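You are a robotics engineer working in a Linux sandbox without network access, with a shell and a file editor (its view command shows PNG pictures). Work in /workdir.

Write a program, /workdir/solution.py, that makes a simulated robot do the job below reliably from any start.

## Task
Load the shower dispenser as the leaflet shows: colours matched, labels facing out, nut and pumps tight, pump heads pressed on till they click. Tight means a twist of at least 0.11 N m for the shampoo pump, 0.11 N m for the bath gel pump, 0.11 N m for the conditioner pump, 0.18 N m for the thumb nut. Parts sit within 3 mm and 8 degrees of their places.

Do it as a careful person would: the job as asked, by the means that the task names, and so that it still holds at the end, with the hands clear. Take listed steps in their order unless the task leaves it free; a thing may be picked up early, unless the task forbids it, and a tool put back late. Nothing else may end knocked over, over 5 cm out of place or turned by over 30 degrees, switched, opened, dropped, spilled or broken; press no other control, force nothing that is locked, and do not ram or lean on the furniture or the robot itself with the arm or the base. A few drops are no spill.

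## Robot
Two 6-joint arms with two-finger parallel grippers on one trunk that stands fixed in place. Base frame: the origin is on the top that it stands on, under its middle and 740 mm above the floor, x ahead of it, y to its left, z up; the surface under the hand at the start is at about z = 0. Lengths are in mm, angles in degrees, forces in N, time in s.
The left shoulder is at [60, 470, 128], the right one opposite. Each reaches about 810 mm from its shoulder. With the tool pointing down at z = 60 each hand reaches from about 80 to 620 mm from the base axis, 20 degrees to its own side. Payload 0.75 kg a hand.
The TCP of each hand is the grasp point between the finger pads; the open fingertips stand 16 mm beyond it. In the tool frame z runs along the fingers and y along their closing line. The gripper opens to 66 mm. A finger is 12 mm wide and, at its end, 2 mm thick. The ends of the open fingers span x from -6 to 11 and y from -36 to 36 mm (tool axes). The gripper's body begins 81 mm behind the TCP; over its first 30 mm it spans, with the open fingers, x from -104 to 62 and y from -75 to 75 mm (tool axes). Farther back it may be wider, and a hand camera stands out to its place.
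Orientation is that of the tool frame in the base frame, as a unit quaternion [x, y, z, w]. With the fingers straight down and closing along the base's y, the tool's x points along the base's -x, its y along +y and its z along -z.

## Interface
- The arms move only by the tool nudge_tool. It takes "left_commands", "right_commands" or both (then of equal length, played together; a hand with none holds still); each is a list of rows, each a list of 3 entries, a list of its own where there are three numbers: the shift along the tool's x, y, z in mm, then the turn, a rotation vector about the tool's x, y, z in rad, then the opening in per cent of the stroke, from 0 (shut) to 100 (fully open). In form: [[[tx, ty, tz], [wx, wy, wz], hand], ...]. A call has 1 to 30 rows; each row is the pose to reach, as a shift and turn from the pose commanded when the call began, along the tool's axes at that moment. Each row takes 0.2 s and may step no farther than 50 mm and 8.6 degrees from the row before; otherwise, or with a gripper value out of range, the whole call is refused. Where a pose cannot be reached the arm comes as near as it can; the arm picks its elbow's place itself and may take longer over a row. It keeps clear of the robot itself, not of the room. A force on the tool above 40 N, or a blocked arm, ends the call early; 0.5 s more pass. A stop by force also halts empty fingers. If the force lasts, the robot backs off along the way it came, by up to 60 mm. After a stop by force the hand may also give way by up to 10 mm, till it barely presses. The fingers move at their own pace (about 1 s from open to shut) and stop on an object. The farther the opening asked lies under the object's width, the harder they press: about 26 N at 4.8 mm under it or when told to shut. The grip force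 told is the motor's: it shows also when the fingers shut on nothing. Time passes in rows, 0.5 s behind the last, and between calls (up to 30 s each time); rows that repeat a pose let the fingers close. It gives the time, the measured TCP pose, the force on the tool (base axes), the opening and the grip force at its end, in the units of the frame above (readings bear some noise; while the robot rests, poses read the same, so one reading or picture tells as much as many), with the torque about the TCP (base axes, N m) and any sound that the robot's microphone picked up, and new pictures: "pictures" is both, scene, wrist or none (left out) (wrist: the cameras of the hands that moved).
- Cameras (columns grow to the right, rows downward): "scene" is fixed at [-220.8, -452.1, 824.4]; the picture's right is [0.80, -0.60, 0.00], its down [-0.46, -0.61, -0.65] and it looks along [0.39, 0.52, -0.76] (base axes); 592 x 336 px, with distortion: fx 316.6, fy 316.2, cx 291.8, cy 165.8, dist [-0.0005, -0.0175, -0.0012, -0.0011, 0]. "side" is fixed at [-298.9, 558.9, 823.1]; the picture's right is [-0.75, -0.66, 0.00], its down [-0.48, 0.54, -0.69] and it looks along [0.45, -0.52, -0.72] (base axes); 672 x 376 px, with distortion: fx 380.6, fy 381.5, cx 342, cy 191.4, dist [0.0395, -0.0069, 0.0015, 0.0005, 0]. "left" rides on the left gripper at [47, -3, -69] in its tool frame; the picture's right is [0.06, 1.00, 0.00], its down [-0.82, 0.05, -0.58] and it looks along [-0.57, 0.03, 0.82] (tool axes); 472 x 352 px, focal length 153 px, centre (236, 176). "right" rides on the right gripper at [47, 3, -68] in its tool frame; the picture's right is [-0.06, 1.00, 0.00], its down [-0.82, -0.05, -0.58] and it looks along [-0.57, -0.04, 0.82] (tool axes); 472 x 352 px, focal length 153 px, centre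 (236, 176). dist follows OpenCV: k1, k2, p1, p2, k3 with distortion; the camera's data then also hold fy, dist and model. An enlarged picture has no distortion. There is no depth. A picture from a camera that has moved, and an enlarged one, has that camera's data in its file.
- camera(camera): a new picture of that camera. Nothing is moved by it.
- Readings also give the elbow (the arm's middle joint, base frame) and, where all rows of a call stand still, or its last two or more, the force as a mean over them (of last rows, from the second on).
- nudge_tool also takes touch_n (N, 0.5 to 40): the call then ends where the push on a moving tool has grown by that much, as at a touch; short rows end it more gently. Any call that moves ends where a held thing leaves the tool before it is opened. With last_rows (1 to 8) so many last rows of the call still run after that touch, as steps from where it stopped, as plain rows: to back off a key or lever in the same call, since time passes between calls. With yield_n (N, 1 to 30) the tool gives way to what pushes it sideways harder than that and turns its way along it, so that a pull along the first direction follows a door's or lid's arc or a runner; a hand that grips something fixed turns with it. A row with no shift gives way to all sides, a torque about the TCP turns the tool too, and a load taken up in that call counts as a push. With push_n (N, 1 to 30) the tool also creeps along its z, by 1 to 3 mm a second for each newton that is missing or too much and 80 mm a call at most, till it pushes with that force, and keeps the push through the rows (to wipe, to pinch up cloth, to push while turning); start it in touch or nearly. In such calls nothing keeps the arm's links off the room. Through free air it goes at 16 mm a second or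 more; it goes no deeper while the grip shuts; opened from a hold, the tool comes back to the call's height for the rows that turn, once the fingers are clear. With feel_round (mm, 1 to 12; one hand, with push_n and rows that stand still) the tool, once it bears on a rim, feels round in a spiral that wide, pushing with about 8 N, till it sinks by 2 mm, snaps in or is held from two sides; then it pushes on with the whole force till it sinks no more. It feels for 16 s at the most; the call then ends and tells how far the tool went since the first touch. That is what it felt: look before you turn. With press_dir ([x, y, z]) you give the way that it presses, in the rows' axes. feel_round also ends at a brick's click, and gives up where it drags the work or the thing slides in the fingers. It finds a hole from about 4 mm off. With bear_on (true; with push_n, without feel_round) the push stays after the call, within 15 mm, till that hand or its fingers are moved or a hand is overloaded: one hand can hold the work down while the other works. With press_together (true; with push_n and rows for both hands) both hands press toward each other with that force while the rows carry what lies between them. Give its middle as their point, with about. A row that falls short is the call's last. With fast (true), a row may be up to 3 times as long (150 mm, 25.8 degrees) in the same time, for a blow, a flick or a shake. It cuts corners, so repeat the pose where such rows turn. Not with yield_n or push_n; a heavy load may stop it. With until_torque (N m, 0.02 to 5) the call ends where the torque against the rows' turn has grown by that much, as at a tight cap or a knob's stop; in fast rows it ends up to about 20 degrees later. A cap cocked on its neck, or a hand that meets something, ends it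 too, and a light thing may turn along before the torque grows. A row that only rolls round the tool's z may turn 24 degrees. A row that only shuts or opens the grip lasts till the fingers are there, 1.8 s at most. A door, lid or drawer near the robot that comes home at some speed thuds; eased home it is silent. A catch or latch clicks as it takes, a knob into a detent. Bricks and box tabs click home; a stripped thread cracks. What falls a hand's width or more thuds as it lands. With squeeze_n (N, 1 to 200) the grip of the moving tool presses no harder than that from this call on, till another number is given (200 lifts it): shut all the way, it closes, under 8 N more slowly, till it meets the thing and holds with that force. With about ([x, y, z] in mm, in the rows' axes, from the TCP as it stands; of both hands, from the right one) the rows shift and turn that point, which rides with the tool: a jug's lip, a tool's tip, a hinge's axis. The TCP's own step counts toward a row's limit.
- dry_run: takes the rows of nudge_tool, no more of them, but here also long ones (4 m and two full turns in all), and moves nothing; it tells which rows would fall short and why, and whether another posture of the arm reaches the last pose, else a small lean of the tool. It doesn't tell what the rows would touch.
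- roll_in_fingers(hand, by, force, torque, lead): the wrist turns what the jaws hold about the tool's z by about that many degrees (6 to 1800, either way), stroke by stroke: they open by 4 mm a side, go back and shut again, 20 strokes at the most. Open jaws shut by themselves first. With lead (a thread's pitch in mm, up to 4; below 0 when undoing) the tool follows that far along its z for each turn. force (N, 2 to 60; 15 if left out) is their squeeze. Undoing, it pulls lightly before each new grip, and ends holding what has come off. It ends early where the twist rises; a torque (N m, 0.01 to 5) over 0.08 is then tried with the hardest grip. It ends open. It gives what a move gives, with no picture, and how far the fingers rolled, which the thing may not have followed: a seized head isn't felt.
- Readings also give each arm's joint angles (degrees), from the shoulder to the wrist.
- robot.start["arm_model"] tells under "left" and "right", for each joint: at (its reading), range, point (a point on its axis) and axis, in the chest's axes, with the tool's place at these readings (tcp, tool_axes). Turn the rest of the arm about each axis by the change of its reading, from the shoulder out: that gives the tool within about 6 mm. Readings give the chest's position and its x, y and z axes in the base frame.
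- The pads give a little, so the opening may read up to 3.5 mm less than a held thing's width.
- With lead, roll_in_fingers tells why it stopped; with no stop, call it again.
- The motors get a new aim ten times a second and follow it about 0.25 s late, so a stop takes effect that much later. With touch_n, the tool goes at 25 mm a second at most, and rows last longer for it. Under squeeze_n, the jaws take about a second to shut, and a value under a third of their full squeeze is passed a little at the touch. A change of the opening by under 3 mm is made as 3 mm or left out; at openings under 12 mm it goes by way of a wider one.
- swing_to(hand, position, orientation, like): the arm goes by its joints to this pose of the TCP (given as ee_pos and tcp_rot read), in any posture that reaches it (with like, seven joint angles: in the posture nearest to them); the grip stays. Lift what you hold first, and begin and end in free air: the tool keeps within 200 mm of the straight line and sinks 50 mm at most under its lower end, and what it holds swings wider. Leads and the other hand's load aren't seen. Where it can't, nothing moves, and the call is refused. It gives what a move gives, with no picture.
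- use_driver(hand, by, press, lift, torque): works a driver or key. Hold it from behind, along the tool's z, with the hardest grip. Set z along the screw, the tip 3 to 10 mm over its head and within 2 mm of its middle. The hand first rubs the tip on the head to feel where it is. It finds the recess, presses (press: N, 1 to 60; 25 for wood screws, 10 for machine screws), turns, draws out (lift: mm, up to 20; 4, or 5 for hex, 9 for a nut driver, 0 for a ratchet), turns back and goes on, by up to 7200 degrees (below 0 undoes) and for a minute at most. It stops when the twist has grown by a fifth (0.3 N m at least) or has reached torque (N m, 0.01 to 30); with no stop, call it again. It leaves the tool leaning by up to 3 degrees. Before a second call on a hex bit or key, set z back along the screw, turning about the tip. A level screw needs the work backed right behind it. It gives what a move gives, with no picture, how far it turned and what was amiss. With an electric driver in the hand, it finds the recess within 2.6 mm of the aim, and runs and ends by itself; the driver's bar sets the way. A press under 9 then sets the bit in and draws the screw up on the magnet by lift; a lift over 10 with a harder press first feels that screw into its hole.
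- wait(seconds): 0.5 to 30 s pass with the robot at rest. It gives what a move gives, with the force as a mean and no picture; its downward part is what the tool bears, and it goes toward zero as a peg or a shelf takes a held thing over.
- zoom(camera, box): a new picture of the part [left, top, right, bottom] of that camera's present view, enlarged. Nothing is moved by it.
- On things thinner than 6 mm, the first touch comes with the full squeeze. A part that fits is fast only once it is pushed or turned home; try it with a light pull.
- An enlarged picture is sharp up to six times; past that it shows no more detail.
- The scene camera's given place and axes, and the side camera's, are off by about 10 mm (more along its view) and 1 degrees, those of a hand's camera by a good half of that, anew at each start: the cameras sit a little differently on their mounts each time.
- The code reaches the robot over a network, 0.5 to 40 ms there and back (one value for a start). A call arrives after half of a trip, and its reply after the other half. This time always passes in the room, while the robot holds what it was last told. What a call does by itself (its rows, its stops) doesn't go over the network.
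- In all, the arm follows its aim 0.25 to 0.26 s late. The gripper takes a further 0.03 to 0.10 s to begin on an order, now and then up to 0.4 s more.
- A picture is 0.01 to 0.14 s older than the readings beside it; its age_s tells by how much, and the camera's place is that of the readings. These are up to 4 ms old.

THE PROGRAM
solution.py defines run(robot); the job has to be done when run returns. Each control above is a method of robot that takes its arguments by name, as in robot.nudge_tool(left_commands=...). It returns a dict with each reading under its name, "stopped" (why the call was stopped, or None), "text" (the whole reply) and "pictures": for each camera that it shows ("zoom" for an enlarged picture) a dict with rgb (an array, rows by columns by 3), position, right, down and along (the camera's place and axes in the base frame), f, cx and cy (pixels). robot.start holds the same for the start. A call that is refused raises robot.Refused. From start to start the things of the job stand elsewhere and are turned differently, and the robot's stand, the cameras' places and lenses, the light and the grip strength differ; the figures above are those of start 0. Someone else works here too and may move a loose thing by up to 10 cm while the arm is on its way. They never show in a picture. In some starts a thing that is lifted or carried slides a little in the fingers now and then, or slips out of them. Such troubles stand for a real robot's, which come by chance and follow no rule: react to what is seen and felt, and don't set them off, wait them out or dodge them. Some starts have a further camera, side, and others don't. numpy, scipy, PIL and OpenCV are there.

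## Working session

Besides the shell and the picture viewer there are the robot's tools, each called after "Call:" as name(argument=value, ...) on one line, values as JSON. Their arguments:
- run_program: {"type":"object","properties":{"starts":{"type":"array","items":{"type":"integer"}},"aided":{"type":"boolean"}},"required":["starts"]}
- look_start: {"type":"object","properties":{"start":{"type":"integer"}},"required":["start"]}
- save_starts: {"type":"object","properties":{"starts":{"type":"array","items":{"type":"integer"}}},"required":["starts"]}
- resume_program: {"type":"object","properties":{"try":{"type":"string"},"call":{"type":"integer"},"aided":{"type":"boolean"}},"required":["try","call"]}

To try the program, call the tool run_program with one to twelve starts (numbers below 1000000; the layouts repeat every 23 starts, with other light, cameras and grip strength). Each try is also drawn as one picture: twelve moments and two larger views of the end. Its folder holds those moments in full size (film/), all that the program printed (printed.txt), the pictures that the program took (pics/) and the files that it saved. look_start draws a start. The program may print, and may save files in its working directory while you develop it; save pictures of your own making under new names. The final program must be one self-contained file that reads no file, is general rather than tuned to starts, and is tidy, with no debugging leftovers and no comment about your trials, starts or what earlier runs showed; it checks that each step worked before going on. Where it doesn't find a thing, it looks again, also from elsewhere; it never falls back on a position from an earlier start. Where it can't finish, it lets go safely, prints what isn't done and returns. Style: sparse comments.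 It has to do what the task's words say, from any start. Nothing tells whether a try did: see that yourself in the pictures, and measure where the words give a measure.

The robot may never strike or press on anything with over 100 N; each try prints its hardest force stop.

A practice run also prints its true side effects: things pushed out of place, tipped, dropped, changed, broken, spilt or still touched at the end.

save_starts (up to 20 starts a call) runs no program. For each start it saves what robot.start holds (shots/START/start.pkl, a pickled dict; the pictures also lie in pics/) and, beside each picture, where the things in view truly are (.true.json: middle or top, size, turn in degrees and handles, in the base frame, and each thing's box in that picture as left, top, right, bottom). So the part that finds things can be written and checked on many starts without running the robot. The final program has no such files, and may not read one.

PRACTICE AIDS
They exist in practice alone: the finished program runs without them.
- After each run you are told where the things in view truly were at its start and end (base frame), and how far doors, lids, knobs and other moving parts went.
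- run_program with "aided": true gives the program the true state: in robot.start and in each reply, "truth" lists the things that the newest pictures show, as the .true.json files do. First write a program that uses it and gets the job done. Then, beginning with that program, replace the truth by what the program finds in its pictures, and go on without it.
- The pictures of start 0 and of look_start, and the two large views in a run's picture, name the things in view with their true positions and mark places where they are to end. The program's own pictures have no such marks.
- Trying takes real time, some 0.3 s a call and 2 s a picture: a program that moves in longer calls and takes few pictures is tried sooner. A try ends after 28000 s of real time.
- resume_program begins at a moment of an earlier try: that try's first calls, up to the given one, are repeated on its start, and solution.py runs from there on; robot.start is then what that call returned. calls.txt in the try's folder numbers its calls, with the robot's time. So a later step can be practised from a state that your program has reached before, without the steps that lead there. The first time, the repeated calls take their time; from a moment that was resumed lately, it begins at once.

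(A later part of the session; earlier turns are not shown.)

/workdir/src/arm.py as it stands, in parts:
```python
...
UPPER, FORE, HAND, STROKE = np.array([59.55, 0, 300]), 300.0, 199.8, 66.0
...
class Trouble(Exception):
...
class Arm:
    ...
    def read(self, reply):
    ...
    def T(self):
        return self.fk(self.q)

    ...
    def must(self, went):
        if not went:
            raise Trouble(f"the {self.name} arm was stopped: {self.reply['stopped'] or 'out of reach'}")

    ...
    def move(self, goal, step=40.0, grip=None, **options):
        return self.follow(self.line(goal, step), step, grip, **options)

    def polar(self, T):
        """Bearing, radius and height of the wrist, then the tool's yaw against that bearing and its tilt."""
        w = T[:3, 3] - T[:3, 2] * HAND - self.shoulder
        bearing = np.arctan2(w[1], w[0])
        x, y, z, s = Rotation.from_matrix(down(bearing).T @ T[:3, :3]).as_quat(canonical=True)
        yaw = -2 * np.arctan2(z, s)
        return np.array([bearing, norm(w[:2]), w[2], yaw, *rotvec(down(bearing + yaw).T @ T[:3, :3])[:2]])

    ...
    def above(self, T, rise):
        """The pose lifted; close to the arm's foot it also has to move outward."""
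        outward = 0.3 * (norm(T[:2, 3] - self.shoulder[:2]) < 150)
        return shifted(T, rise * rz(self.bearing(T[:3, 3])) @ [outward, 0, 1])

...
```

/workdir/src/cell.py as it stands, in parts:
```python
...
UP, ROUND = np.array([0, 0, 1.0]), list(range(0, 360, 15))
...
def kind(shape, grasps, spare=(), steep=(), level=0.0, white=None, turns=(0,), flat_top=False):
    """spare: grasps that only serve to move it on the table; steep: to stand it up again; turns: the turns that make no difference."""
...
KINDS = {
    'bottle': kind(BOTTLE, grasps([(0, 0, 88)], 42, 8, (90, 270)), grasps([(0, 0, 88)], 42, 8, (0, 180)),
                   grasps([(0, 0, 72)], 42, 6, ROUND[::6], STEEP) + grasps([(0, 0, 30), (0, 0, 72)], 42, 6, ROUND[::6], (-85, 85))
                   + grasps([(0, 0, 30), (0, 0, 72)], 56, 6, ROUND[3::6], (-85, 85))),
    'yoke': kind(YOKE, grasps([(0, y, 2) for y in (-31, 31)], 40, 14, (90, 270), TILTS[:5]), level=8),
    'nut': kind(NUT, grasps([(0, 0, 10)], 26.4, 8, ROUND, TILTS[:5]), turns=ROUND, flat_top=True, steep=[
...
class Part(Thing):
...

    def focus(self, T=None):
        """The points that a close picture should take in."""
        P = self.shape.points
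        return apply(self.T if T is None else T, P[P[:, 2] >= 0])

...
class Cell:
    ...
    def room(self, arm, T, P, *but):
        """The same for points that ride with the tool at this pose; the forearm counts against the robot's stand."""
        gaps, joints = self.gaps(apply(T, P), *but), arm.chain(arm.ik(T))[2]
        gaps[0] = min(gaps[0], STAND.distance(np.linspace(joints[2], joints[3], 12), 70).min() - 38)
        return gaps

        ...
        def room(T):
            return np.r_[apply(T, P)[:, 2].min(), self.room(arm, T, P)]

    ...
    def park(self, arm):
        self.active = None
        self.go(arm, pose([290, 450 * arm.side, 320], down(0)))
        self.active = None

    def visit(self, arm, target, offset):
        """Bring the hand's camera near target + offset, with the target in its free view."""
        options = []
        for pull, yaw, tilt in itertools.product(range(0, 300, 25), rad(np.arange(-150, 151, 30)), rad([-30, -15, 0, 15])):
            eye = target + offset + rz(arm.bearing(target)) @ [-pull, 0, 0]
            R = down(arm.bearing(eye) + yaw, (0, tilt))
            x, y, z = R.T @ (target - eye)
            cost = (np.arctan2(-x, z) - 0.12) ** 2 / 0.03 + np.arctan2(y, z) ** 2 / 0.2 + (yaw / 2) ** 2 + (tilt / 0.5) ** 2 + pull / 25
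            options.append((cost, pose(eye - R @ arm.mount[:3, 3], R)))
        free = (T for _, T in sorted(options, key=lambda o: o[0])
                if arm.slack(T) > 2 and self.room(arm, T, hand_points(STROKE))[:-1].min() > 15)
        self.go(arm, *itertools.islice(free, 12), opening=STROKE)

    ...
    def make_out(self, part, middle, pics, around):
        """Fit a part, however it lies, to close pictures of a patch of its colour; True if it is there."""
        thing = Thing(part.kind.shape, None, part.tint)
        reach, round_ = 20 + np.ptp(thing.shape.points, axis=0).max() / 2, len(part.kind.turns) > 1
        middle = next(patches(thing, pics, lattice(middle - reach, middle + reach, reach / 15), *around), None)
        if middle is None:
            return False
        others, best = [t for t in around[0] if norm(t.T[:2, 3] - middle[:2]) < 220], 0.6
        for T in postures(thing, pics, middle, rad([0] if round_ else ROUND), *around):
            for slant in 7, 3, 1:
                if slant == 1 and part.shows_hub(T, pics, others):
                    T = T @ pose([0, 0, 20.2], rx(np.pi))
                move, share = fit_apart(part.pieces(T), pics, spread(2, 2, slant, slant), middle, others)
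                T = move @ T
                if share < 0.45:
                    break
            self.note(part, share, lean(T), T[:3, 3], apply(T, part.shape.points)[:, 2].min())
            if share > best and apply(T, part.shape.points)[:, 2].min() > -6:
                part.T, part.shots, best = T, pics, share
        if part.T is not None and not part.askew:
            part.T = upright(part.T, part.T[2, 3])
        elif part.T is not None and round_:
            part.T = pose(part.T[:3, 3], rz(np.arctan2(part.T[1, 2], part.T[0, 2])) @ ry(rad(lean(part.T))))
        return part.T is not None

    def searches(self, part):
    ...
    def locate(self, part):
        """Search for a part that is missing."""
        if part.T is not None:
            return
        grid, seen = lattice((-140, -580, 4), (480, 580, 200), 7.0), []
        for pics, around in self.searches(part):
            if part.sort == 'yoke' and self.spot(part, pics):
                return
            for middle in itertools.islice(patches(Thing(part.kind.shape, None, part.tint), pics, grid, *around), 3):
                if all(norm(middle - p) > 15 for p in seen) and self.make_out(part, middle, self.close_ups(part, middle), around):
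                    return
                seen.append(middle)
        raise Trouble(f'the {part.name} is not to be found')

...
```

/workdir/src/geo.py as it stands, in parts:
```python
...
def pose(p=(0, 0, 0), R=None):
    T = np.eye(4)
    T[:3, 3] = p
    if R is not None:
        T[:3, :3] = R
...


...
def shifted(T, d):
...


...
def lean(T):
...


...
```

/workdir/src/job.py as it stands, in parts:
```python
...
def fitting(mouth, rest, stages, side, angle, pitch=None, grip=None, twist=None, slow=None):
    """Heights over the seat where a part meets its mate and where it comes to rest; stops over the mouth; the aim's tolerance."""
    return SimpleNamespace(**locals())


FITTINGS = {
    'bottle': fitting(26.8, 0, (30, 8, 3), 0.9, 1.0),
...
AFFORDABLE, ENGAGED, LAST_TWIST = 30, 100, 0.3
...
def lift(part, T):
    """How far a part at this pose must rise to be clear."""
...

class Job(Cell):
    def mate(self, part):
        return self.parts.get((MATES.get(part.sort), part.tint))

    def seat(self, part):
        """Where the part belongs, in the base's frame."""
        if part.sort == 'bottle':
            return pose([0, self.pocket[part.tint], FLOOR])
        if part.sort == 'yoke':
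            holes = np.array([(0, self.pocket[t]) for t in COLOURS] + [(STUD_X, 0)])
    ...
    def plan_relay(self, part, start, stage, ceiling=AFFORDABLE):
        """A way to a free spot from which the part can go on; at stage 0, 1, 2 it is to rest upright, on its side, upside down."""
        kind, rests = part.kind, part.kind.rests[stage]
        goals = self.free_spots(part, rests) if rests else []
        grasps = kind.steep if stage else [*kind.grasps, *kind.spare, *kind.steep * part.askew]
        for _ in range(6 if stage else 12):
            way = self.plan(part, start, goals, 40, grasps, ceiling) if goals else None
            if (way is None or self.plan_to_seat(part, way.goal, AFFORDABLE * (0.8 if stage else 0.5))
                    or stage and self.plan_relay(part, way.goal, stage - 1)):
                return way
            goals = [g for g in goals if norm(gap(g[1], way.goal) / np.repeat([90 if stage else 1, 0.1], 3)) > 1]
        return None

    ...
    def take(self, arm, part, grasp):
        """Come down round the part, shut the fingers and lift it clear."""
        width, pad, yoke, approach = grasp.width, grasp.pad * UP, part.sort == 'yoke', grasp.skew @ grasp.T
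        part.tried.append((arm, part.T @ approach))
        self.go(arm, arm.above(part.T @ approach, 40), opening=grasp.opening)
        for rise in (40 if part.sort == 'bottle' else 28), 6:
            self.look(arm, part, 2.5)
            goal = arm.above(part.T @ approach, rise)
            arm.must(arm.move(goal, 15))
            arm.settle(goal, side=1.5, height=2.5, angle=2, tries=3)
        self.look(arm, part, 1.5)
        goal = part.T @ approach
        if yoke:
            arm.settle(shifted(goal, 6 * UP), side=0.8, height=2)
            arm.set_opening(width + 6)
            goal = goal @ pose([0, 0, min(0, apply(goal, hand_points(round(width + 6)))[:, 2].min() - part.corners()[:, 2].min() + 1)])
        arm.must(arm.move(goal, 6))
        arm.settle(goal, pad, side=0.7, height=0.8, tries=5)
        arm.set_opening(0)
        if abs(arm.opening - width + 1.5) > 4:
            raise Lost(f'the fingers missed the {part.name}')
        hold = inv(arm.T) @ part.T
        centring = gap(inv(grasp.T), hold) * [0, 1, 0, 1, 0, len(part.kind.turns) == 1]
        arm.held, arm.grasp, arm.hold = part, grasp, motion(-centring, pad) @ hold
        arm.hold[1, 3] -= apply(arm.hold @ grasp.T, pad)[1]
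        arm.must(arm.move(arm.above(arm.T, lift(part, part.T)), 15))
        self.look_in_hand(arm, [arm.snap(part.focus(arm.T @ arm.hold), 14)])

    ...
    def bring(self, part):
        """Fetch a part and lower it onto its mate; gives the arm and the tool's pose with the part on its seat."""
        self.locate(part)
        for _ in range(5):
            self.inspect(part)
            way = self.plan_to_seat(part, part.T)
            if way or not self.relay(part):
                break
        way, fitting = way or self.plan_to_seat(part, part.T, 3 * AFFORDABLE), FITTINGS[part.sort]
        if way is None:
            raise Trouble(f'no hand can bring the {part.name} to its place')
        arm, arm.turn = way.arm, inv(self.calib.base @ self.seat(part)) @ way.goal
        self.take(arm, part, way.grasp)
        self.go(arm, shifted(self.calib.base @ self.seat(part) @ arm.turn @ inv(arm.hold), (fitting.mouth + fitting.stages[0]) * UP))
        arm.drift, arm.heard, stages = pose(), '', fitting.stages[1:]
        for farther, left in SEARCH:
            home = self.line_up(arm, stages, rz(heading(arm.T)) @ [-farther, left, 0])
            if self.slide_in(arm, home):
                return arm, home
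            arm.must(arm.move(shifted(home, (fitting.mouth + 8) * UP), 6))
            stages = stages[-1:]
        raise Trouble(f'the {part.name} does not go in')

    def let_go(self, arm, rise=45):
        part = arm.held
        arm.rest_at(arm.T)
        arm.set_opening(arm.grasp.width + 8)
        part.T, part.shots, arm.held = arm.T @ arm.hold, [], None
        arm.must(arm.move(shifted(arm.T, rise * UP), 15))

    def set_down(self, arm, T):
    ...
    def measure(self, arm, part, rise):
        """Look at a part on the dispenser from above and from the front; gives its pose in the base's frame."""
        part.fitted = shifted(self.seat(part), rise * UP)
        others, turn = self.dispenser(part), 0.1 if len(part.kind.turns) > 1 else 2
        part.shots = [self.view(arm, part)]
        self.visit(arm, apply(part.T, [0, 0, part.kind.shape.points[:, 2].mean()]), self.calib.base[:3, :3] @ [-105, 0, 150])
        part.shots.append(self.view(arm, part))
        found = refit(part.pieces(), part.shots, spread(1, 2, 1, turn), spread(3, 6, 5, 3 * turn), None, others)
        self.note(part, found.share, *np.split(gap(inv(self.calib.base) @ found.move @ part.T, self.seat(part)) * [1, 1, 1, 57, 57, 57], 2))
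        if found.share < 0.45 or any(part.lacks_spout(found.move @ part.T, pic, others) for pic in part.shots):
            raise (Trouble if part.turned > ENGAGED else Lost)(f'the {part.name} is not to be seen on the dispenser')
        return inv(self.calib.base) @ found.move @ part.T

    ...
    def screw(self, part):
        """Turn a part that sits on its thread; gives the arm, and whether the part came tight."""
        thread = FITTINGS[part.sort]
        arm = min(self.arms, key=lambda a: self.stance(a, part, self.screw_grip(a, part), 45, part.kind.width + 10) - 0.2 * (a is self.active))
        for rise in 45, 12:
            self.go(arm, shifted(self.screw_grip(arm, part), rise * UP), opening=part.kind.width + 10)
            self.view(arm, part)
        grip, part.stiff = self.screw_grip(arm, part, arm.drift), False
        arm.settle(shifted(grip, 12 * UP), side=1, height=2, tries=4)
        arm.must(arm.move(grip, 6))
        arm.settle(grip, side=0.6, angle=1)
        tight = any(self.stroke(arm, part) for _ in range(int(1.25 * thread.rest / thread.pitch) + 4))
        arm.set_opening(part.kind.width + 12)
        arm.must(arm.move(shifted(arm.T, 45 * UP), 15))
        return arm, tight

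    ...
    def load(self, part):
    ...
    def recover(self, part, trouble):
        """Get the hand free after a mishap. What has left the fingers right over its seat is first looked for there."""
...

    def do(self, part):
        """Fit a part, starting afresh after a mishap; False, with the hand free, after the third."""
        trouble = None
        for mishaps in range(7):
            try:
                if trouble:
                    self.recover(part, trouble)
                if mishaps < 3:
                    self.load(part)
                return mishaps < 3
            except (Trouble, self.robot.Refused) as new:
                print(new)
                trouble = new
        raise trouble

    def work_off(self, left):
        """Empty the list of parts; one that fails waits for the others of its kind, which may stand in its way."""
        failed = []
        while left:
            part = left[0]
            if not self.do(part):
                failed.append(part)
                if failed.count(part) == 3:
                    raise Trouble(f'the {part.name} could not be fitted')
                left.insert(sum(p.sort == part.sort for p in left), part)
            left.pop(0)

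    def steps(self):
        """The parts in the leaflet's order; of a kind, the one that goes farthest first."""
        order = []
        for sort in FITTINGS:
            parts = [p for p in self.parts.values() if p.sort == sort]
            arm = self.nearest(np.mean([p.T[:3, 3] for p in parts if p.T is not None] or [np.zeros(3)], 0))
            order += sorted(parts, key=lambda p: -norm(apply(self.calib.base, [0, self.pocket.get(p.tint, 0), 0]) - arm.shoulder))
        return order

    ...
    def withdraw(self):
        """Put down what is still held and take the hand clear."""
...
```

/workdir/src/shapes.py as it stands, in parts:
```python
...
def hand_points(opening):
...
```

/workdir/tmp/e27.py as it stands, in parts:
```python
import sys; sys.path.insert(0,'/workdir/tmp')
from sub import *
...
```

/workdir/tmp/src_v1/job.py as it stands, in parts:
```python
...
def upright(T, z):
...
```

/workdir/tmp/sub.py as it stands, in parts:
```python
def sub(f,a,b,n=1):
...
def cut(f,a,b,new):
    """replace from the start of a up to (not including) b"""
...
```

```bash
cd /workdir; n=$(grep -n " 688 763.7" runs/056_start58/log.txt | head -1| cut -d: -f1); sed -n "$n,+700p" runs/056_start58/log.txt | grep -v "fit#\|spout\|< home\|note press\|note slide\|note make_out\|settle" | cut -c1-220 | uniq -c -f2 | head -70
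```

```text
      1  688 763.7         < go left T([ 79.1 137.1 252.4] y145 l165) q[ 95. -10.  98. -13.  84.  60.]
      1  689 763.7         patches #5 nut [[180.0, 163.0, 14.0], [175.0, 169.0, 39.0]] truth {'c': [183.0, 163.0, 8.0], 'tilt': 180, 'yaw': 269.0, 'z': [0.0, 15.0]}
      1  692 768.1         < go left T([ 84.3 114.5 121.4] y120 l165) q[ 90.  -4. 118.  -9.  54.  35.]
      1  696 771.1         < go left T([268.9 189.1 121.4] y103 l165) q[ 49.  -6. 119.   9.  54. -33.]
      1  700 773.9         < go left T([189.  119.7 142.6] y111 l180) q[ 70.   5. 101.   0.  74.   1.]
      1  701 773.9         > make_out nut [179.87 163.4   14.02] (.., .., ..) ((.., .., .., shampoo bottle), (..))
      1  701 773.9           patches #6 nut [[182.0, 162.0, 4.0], [184.0, 169.0, 37.0]] truth {'c': [183.0, 163.0, 8.0], 'tilt': 180, 'yaw': 269.0, 'z': [0.0, 15.0]}
      1  701 773.9         < make_out True
      1  701 773.9         < make_out T([181.8 162.7  17.1] y46 l180) mid [182. 163.  10.] truth {'c': [183.0, 163.0, 8.0], 'tilt': 180, 'yaw': 269.0, 'z': [0.0, 15.0]}
      1  701 773.9       < relay True
      1  701 773.9       > inspect nut
      1  704 777.8         < go left T([191.1 119.  120.6] y112 l180) q[ 69.   7. 103.   0.  71.   1.]
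      1  706 777.8       < plan_to_seat None
      1  706 777.8       > relay nut
     16  708 777.8         < plan_to_seat None
      1  721 777.8         < plan_to_seat {9.0, right, {T([-2.1  1.2 18. ] y-30 l180), 26.4, 8, T([0. 0. 0.] y0 l0)}, T([208.1 -50.6 118.5] y-76 l0)}
      1  721 777.8         > take left nut {T([ 7.6  0.  -2.6] y0 l50), 26.4, 12, T([0. 0. 0.] y0 l0)}
      1  724 815.6           < go left T([187.4 167.6  59.5] y46 l130) q[  39.   10.  130.   58.   64. -133.]
      1  736 823.4           < set_opening 0.0 -> 25.6 24N
      1  738 824.5         > set_down left T([220.1 167.5  13.2] y44 l90)
      1  743 834.6           < go left T([220.2 169.2  62.9] y-90 l142) q[ 47.  -5. 141.  61.  30.  87.]
      1  749 839.8           > let_go left
      1  751 841.7             < set_opening 34.4 -> 34.6 0N
      1  755 848.5         < go left T([234.1 125.1 268.5] y118 l180) q[63.  6. 75. -0. 99.  1.]
      1  759 851.0         < go left T([287.9 230.4 252.4] y83 l165) q[ 39. -12. 100.  13.  84. -58.]
      1  763 854.5         < go left T([123.1 133.7 252.4] y152 l165) q[ 87.  -9.  96. -13.  85.  59.]
      1  764 854.5         patches #7 nut [[218.0, 162.0, 17.0], [210.0, 162.0, 46.0]] truth {'c': [220.0, 164.0, 14.0], 'tilt': 90, 'yaw': 90.0, 'z': [-6.0, 33.0]}
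      1  767 858.8         < go left T([129.2 104.2 124.4] y127 l165) q[ 83.  -2. 115.  -9.  55.  35.]
      1  771 861.6         < go left T([303.  196.3 124.4] y107 l165) q[ 44.  -3. 117.   9.  54. -32.]
      1  775 864.4         < go left T([231.8 119.4 145.6] y117 l180) q[64.  8. 97.  0. 76.  1.]
      1  776 864.4         > make_out nut [218.25 162.    17.05] (.., .., ..) ((.., .., .., shampoo bottle), (..))
      1  776 864.4           patches #8 nut [[219.0, 162.0, 13.0], [217.0, 164.0, 33.0]] truth {'c': [220.0, 164.0, 14.0], 'tilt': 90, 'yaw': 90.0, 'z': [-6.0, 33.0]}
      1  776 864.4         < make_out True
      1  776 864.4         < make_out T([218.9 170.2  14.5] y90 l90) mid [219. 163.  15.] truth {'c': [220.0, 164.0, 14.0], 'tilt': 90, 'yaw': 90.0, 'z': [-6.0, 33.0]}
      1  776 864.4       < relay True
      1  776 864.4       > inspect nut
      1  779 867.9         < go left T([232.2 112.6 133.1] y117 l180) q[64. 10. 96. -0. 74.  1.]
      1  781 867.9       < plan_to_seat None
      1  781 867.9       > relay nut
      2  791 867.9         < plan_to_seat None
      1  802 867.9         < plan_to_seat {9.0, right, {T([-0.6  2.3 18. ] y-75 l180), 26.4, 8, T([0. 0. 0.] y0 l0)}, T([208.1 -50.6 118.5] y-31 l0)}
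      1  802 867.9         > take left nut {T([-10.    0.   12.4] y0 l90), 26.4, 10, T([0. 0. 0.] y0 l0)}
      1  805 879.8           < go left T([219.  157.5  63.6] y90 l180) q[ 63.   6. 115.  -0.  59. -27.]
      1  816 886.5           < set_opening 0.0 -> 25.6 24N
      1  818 887.6         > set_down left T([220.1 167.5  13.2] y-162 l90)
      1  821 889.2           < go left T([220.  155.7  63.9] y89 l179) q[ 63.   6. 115.  -0.  58. -28.]
      1  826 893.2           > let_go left
      1  828 894.8             < set_opening 34.4 -> 34.6 0N
      1  832 898.3         < go left T([234.1 125.1 268.5] y118 l180) q[63.  6. 75. -0. 99.  1.]
      1  836 900.9         < go left T([287.9 230.4 252.4] y83 l165) q[ 39. -11.  99.  12.  84. -58.]
      1  840 904.3         < go left T([123.1 133.7 252.4] y152 l165) q[ 87.  -9.  96. -13.  85.  59.]
      1  841 904.3         patches #9 nut [[219.0, 162.0, 17.0], [210.0, 162.0, 46.0]] truth {'c': [220.0, 163.0, 13.0], 'tilt': 90, 'yaw': 90.0, 'z': [-6.0, 32.0]}
      1  844 908.8         < go left T([129.6 104.1 124.6] y127 l165) q[ 83.  -2. 114.  -9.  55.  35.]
      1  848 911.5         < go left T([303.3 196.4 124.6] y107 l165) q[ 44.  -3. 116.   9.  55. -32.]
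      1  852 914.1         < go left T([232.2 119.5 145.7] y117 l180) q[64.  8. 96. -0. 76.  1.]
      1  853 914.1         > make_out nut [218.64 162.    17.19] (.., .., ..) ((.., .., .., shampoo bottle), (..))
      1  853 914.1           patches #10 nut [[220.0, 161.0, 12.0], [218.0, 164.0, 43.0]] truth {'c': [220.0, 163.0, 13.0], 'tilt': 90, 'yaw': 90.0, 'z': [-6.0, 32.0]}
      1  853 914.1         < make_out True
      1  853 914.1         < make_out T([219.9 169.7  14.3] y-91 l90) mid [220. 162.  14.] truth {'c': [220.0, 163.0, 13.0], 'tilt': 90, 'yaw': 90.0, 'z': [-6.0, 32.0]}
      1  853 914.1       < relay True
      1  853 914.1       > inspect nut
      1  856 917.3         < go left T([233.  112.  132.8] y117 l180) q[64. 10. 96.  0. 74.  1.]
      1  858 917.3       < plan_to_seat None
      1  858 917.3       > relay nut
      3  867 917.3         < plan_to_seat None
      1  870 917.3         < plan_to_seat {9.0, right, {T([ 1.2  2.1 18. ] y-120 l180), 26.4, 8, T([0. 0. 0.] y0 l0)}, T([208.1 -50.6 118.5] y14 l0)}
      1  870 917.3         > take left nut {T([-10.    0.   12.4] y0 l90), 26.4, 10, T([0. 0. 0.] y0 l0)}
      1  873 931.8           < go left T([219.7 156.8  63.3] y89 l180) q[ 63.   6. 115.  -0.  59. -28.]
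      1  884 938.5           < set_opening 0.0 -> 25.6 24N
      1  886 939.7         > set_down left T([220.1 167.5  13.2] y-162 l90)
```

```bash
cd /workdir; python - <<'EOF'
import pickle,numpy as np
c=pickle.load(open('/workdir/runs/056_start83/calls.pkl','rb'))
for x in c:
    if x[0] in (2015,2016,2022): print(x[0],x[1],x[3].get('right_joint angles'),[l for l in x[3]['text'].split('\n') if 'reach' in l])
c=pickle.load(open('/workdir/runs/056_start61/calls.pkl','rb'))
for x in c:
    if x[1]!='dry_run' and 'out of reach' in x[3]['text']: print(x[0],x[1],x[3].get('right_joint angles'),[l for l in x[3]['text'].split('\n') if 'reach' in l])
s=pickle.load(open('shots/0/start.pkl','rb')); print([j['range'] for j in s['arm_model']['right']['joints']] if 'joints' in s['arm_model']['right'] else s['arm_model']['right'])
EOF
grep -n "out of reach" -B12 runs/056_start61/log.txt | grep -v "fit#" | cut -c1-200 | tail -14
```

```text
2015 nudge_tool [97.0, 14.1, 0.0, 115.9, -6.2, 37.2, 171.4] []
2016 nudge_tool [97.0, 12.8, 0.0, 115.1, -5.9, 39.5, 171.2] ["right hand out of reach, approached as far as the arm can: row 2 (row 2: the arm would meet the robot's body; short by 3.0 mm and 0.0 degrees)"]
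2022 swing_to [97.1, 9.4, 0.0, 113.1, -5.7, 44.4, 171.0] []
2202 nudge_tool [69.9, -19.3, 0.0, 159.2, 40.8, 34.3, 76.9] ["right hand out of reach, approached as far as the arm can: row 2 (row 2: the arm would meet the robot's body; short by 3.0 mm and 0.0 degrees)"]
{'at': [51.94, 17.9, 0.0, 58.08, 0.04, 104.99, 51.56], 'range': [[-175.0, 175.0], [-104.0, 70.0], [0.0, 0.0], [2.0, 178.0], [-175.0, 175.0], [-105.0, 126.0], [-175.0, 175.0]], 'point': [[60.0, -470.0, -48.0], [60.0, -470.0, 0.0], [60.0, -470.0, 0.0], [151.8, -352.8, 267.2], [271.4, -200.0, 315.7], [331.2, -123.6, 339.9], [330.1, -125.0, 235.2]], 'axis': [[0.0, 0.0, 1.0], [-0.7873, 0.6165, 0.0], [0.0, 0.0, 0.0], [-0.7873, 0.6165, 0.0], [0.5981, 0.7639, 0.2423], [-0.7874, 0.6164, 0.0006], [-0.0109, -0.0129, -0.9999]], 'slides': [False, False, False, False, False, False, False], 'tcp': [329.1, -126.2, 140.2], 'tool_axes': [[-0.9999, -0.006, 0.0102], [-0.0061, 0.9999, -0.0128], [-0.0101, -0.0129, -0.9999]]}
2638-2195 1988.3           spout pink 8 1.00
2639-2197 1990.2           < settle True [-0.5 -0.4 -1.7 | -0.6 0.3 0.1]
2642-2198 1990.2           spout pink 8 1.00
2643-2200 1992.1           < settle True [-0.1 0.2 -1.4 | -0.5 0.1 -0.1]
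2646-2201 1992.1           spout pink 8 1.00
2647-2202 1993.1             ! nudge_tool None []
2648:2202 1993.1   > recover conditioner head the right arm was stopped: out of reach
```

```bash
cd /workdir; cat > tmp/e28.py <<'EOF'
import sys; sys.path.insert(0,'/workdir/tmp')
from sub import *
sub('cell.py','''self.room(arm, T, hand_points(STROKE))[:-1].min() > 15)''','''self.room(arm, T, hand_points(STROKE)).min() > 15)''')
sub('cell.py','''        if part.T is not None and not part.askew:
            part.T = upright(part.T, part.T[2, 3])
        elif part.T is not None and round_:
            part.T = pose(part.T[:3, 3], rz(np.arctan2(part.T[1, 2], part.T[0, 2])) @ ry(rad(lean(part.T))))
        return part.T is not None
''','''        if part.T is not None:
            part.T = part.unspun(part.T) if part.askew else upright(part.T, part.T[2, 3])
        return part.T is not None
''')
sub('cell.py','''        reach, round_ = 20 + np.ptp(thing.shape.points, axis=0).max() / 2, len(part.kind.turns) > 1
''','''        reach = 20 + np.ptp(thing.shape.points, axis=0).max() / 2
''')
sub('cell.py','''rad([0] if round_ else ROUND)''','''rad([0] if part.kind.round else ROUND)''')
sub('cell.py','''    return SimpleNamespace(**locals())


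KINDS''','''    return SimpleNamespace(round=len(turns) > 1, **locals())


KINDS''')
sub('job.py','''[0, 1, 0, 1, 0, len(part.kind.turns) == 1]''','''[0, 1, 0, 1, 0, not part.kind.round]''')
sub('job.py','''0.1 if len(part.kind.turns) > 1 else 2''','''0.1 if part.kind.round else 2''')
sub('cell.py','''    def focus(self, T=None):''','''    def unspun(self, T):
        """A round part's pose without its turn about its own axis."""
        return pose(T[:3, 3], rz(np.arctan2(T[1, 2], T[0, 2])) @ ry(rad(lean(T)))) if self.kind.round else T

    def focus(self, T=None):''')
sub('job.py','''or stage and self.plan_relay(part, way.goal, stage - 1)):''','''or stage and self.plan_relay(part, part.unspun(way.goal), stage - 1, 0.85 * AFFORDABLE)):''')
sub('arm.py','''    def polar(self, T):''','''    def back_off(self, goal):
        """A move into the free, which may fall short."""
        self.must(self.move(goal, 15) or not self.reply['stopped'])

    def polar(self, T):''')
sub('job.py','''        arm.must(arm.move(arm.above(arm.T, lift(part, part.T)), 15))
''','''        arm.back_off(arm.above(arm.T, lift(part, part.T)))
''')
sub('job.py','''        arm.must(arm.move(shifted(arm.T, rise * UP), 15))
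''','''        arm.back_off(shifted(arm.T, rise * UP))
''')
sub('job.py','''        arm.must(arm.move(shifted(arm.T, 45 * UP), 15))
''','''        arm.back_off(shifted(arm.T, 45 * UP))
''')
sub('job.py','''class Job(Cell):
''','''class Cornered(Trouble):
    """Trying again makes no sense till something else has moved."""


class Job(Cell):
''')
sub('job.py','''raise Trouble(f'no hand can bring''','''raise Cornered(f'no hand can bring''')
cut('job.py','''    def do(self, part):''','''    def steps(self):''','''    def do(self, part):
        """Fit a part, starting afresh after a mishap; False, with the hand free, after the third."""
        trouble = None
        for mishaps in range(7):
            try:
                if trouble:
                    self.recover(part, trouble)
                if mishaps >= 3 or isinstance(trouble, Cornered):
                    return False
                self.load(part)
                return True
            except (Trouble, self.robot.Refused) as new:
                print(new)
                trouble, self.doubted = new, [p for p in self.parts.values() if p.clicked and p is not part]
        raise trouble

    def work_off(self, left):
        """Empty the list of parts; one that fails waits for the others of its kind, which may stand in its way.

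        Heads that were on before a mishap are looked at once more at the end."""
        failed = []
        while left:
            part, self.doubted = left[0], []
            if not self.do(part):
                failed.append(part)
                if failed.count(part) == 3:
                    raise Trouble(f'the {part.name} could not be fitted')
                left.insert(sum(p.sort == part.sort for p in left), part)
            left += [p for p in self.doubted if p not in left and self.mishaps < 20]
            left.pop(0)

''')
EOF
echo
```

```text
(no output)
```

```bash
cd /workdir; python - <<'EOF'
s=open('tmp/e28.py').read()
i=s.index("cut('job.py','''    def do(self, part):")
s=s[:i]+'''cut('job.py',"    def do(self, part):","    def work_off(self, left):",\'\'\'    def do(self, part):
        """Fit a part, starting afresh after a mishap; False, with the hand free, after the third."""
        trouble = None
        for mishaps in range(7):
            try:
                if trouble:
                    self.recover(part, trouble)
                if mishaps >= 3 or isinstance(trouble, Cornered):
                    return False
                self.load(part)
                return True
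            except (Trouble, self.robot.Refused) as new:
                print(new)
                trouble, self.doubted = new, [p for p in self.parts.values() if p.clicked and p is not part]
        raise trouble

\'\'\')
sub('job.py',\'\'\'class Job(Cell):
\'\'\',\'\'\'class Job(Cell):
    doubted = ()  # heads that were on before a mishap; they are looked at once more at the end

\'\'\')
sub('job.py',\'\'\'        job.work_off(left)
\'\'\',\'\'\'        job.work_off(left)
        left += job.doubted
        job.work_off(left)
\'\'\')
sub('dev.py',"        j.park(j.active)\\n","        j.work_off(list(j.doubted)); j.withdraw()\\n")
'''
open('tmp/e28.py','w').write(s)
EOF
python tmp/e28.py && python tmp/build.py tmp/built_b.py && (timeout 280 python tmp/t_plan.py 0 1 2 3 4 5 6 7 8 9 10 11 > tmp/p1.txt 2>&1 & timeout 280 python tmp/t_plan.py 12 13 14 15 16 17 18 19 20 21 22 > tmp/p2.txt 2>&1; wait); cat tmp/p1.txt tmp/p2.txt
```

```text
2023 lines
0 Pb:l0/1 Ob:l0/4 Gb:l0/1 By:l0/4 Bn:l0/14 Gp:r27/16 Op:r19/14 Pp:r0/9 Gh:r26/6 Oh:r10/2 Ph:r10/2 13s
1 Pb:l19/3 Ob:l0/4 Gb:l0/0 By:l0/4 Bn:r0/8 Gp:r10/11 Op:r0/9 Pp:r0/9 Gh:r10/2 Oh:r0/8 Ph:r0/1 12s
2 Pb:l19/3 Ob:l0/4 Gb:l0/0 By:l0/4 Bn:r0/8 Gp:r10/11 Op:r0/9 Pp:r0/9 Gh:r0/1 [skew[0. 0.] l27 w47] relay[  60. -240.] Oh:r0/1 Ph:r10/2 16s
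3 Pb:l19/2 Ob:l0/4 Gb:l0/0 By:l0/4 Bn:r0/8 Gp:r10/11 Op:r0/9 Pp:r0/9 Gh:r26/6 Oh:r10/2 Ph:r10/2 12s
4 Pb:l19/3 Ob:l0/4 Gb:l0/0 By:l0/4 Bn:r0/9 Gp:r10/11 Op:r0/9 Pp:r0/9 Gh:r0/1 Oh:r19/3 Ph:r10/2 13s
5 Pb:l0/0 Ob:l0/4 Gb:l0/0 By:l0/4 Bn:r0/9 Gp:r27/16 Op:r19/14 Pp:r0/9 Gh:r26/14 Oh:r10/2 Ph:l0/2 13s
6 Pb:l0/1 Ob:l0/4 Gb:l10/1 By:l0/4 Bn:r0/9 Gp:r27/16 Op:r19/14 Pp:r0/9 Gh:r32/11 Oh:r10/2 Ph:r0/1 13s
7 Pb:l19/3 Ob:l0/4 Gb:l0/0 By:l0/4 Bn:r0/9 Gp:r10/11 Op:r0/9 Pp:r0/9 Gh:r0/1 Oh:r0/1 Ph:r0/1 13s
8 Pb:l19/2 Ob:l0/4 Gb:l0/1 By:l0/4 Bn:r0/8 Gp:r10/11 Op:r0/9 Pp:r0/9 Gh:r10/2 Oh:r0/1 Ph:r0/1 12s
9 Pb:l0/2 Ob:l0/4 Gb:l0/1 By:l0/4 Bn:r0/9 Gp:r19/14 Op:r0/10 Pp:r0/9 Gh:r10/2 Oh:r0/1 Ph:r0/1 13s
10 Pb:r0/0 Ob:r10/7 Gb:r0/0 By:r0/4 Bn:l0/8 Gp:l27/16 Op:l19/14 Pp:l0/9 Gh:r10/2 Oh:l10/3 Ph:l0/1 13s
11 Pb:l19/2 Ob:l10/7 Gb:l0/0 By:l0/4 Bn:r0/10 Gp:r10/11 Op:r0/9 Pp:r0/9 Gh:r0/1 Oh:r10/1 Ph:r10/3 14s
12 Pb:l19/3 Ob:l0/4 Gb:l0/0 By:l0/4 Bn:r0/8 Gp:r10/11 Op:r0/9 Pp:r0/9 Gh:r0/1 Oh:r10/2 Ph:r0/1 12s
13 Pb:l19/4 Ob:l0/4 Gb:l0/0 By:l0/4 Bn:r0/8 Gp:r10/11 Op:r0/9 Pp:r0/9 Gh:r10/3 Oh:r10/2 Ph:r10/2 13s
14 [skew[0. 0.] l10 w42] relay[140. 120.] Pb:r10/2 Ob:l0/4 Gb:l0/0 By:l0/4 Bn:r0/9 Gp:r10/11 Op:r0/9 Pp:r0/9 Gh:r10/2 [skew[0. 0.] l27 w47] relay[  60. -240.] Oh:r0/1 Ph:r0/1 16s
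15 Pb:l19/4 Ob:l0/4 Gb:l0/0 By:l0/4 Bn:r0/12 Gp:r10/11 Op:r0/9 Pp:r0/9 Gh:r10/2 Oh:r0/1 Ph:r0/1 12s
16 Pb:l19/3 Ob:l0/4 Gb:l0/0 By:l0/4 Bn:r0/15 Gp:r10/11 Op:r0/9 Pp:r0/9 Gh:r0/1 Oh:r0/1 Ph:r0/2 12s
17 Pb:l19/2 Ob:l0/4 Gb:l0/0 By:l0/4 Bn:r0/8 Gp:r10/11 Op:r0/9 Pp:r0/9 Gh:r0/1 Oh:r26/5 Ph:r10/2 13s
18 Pb:l19/3 Ob:l0/4 Gb:l0/1 By:l0/4 Bn:r0/8 Gp:r10/11 Op:r0/9 Pp:r0/9 Gh:r0/1 Oh:r0/4 Ph:r10/2 12s
19 Pb:l19/2 Ob:l0/4 Gb:l0/0 By:l0/4 Bn:r0/9 Gp:r10/11 Op:r0/9 Pp:r0/9 Gh:r0/6 Oh:r0/1 Ph:r0/1 12s
20 Pb:l19/4 Ob:l0/4 Gb:l0/0 By:l0/4 Bn:r0/8 Gp:r10/11 Op:r0/9 Pp:r0/9 Gh:r0/1 Oh:r0/1 Ph:r0/1 12s
21 Pb:l0/1 Ob:l0/4 Gb:l0/0 By:l0/4 Bn:l0/14 Gp:r27/16 Op:r19/14 Pp:r0/9 Gh:r27/6 Oh:r10/2 Ph:r0/1 13s
22 Pb:l0/1 Ob:l0/4 Gb:l0/0 By:l0/4 Bn:r0/17 Gp:r19/14 Op:r0/10 Pp:r0/9 Gh:r10/1 [skew[0. 0.] l27 w47] relay[ 100. -280.] Oh:r0/2 Ph:r0/1 16s
```

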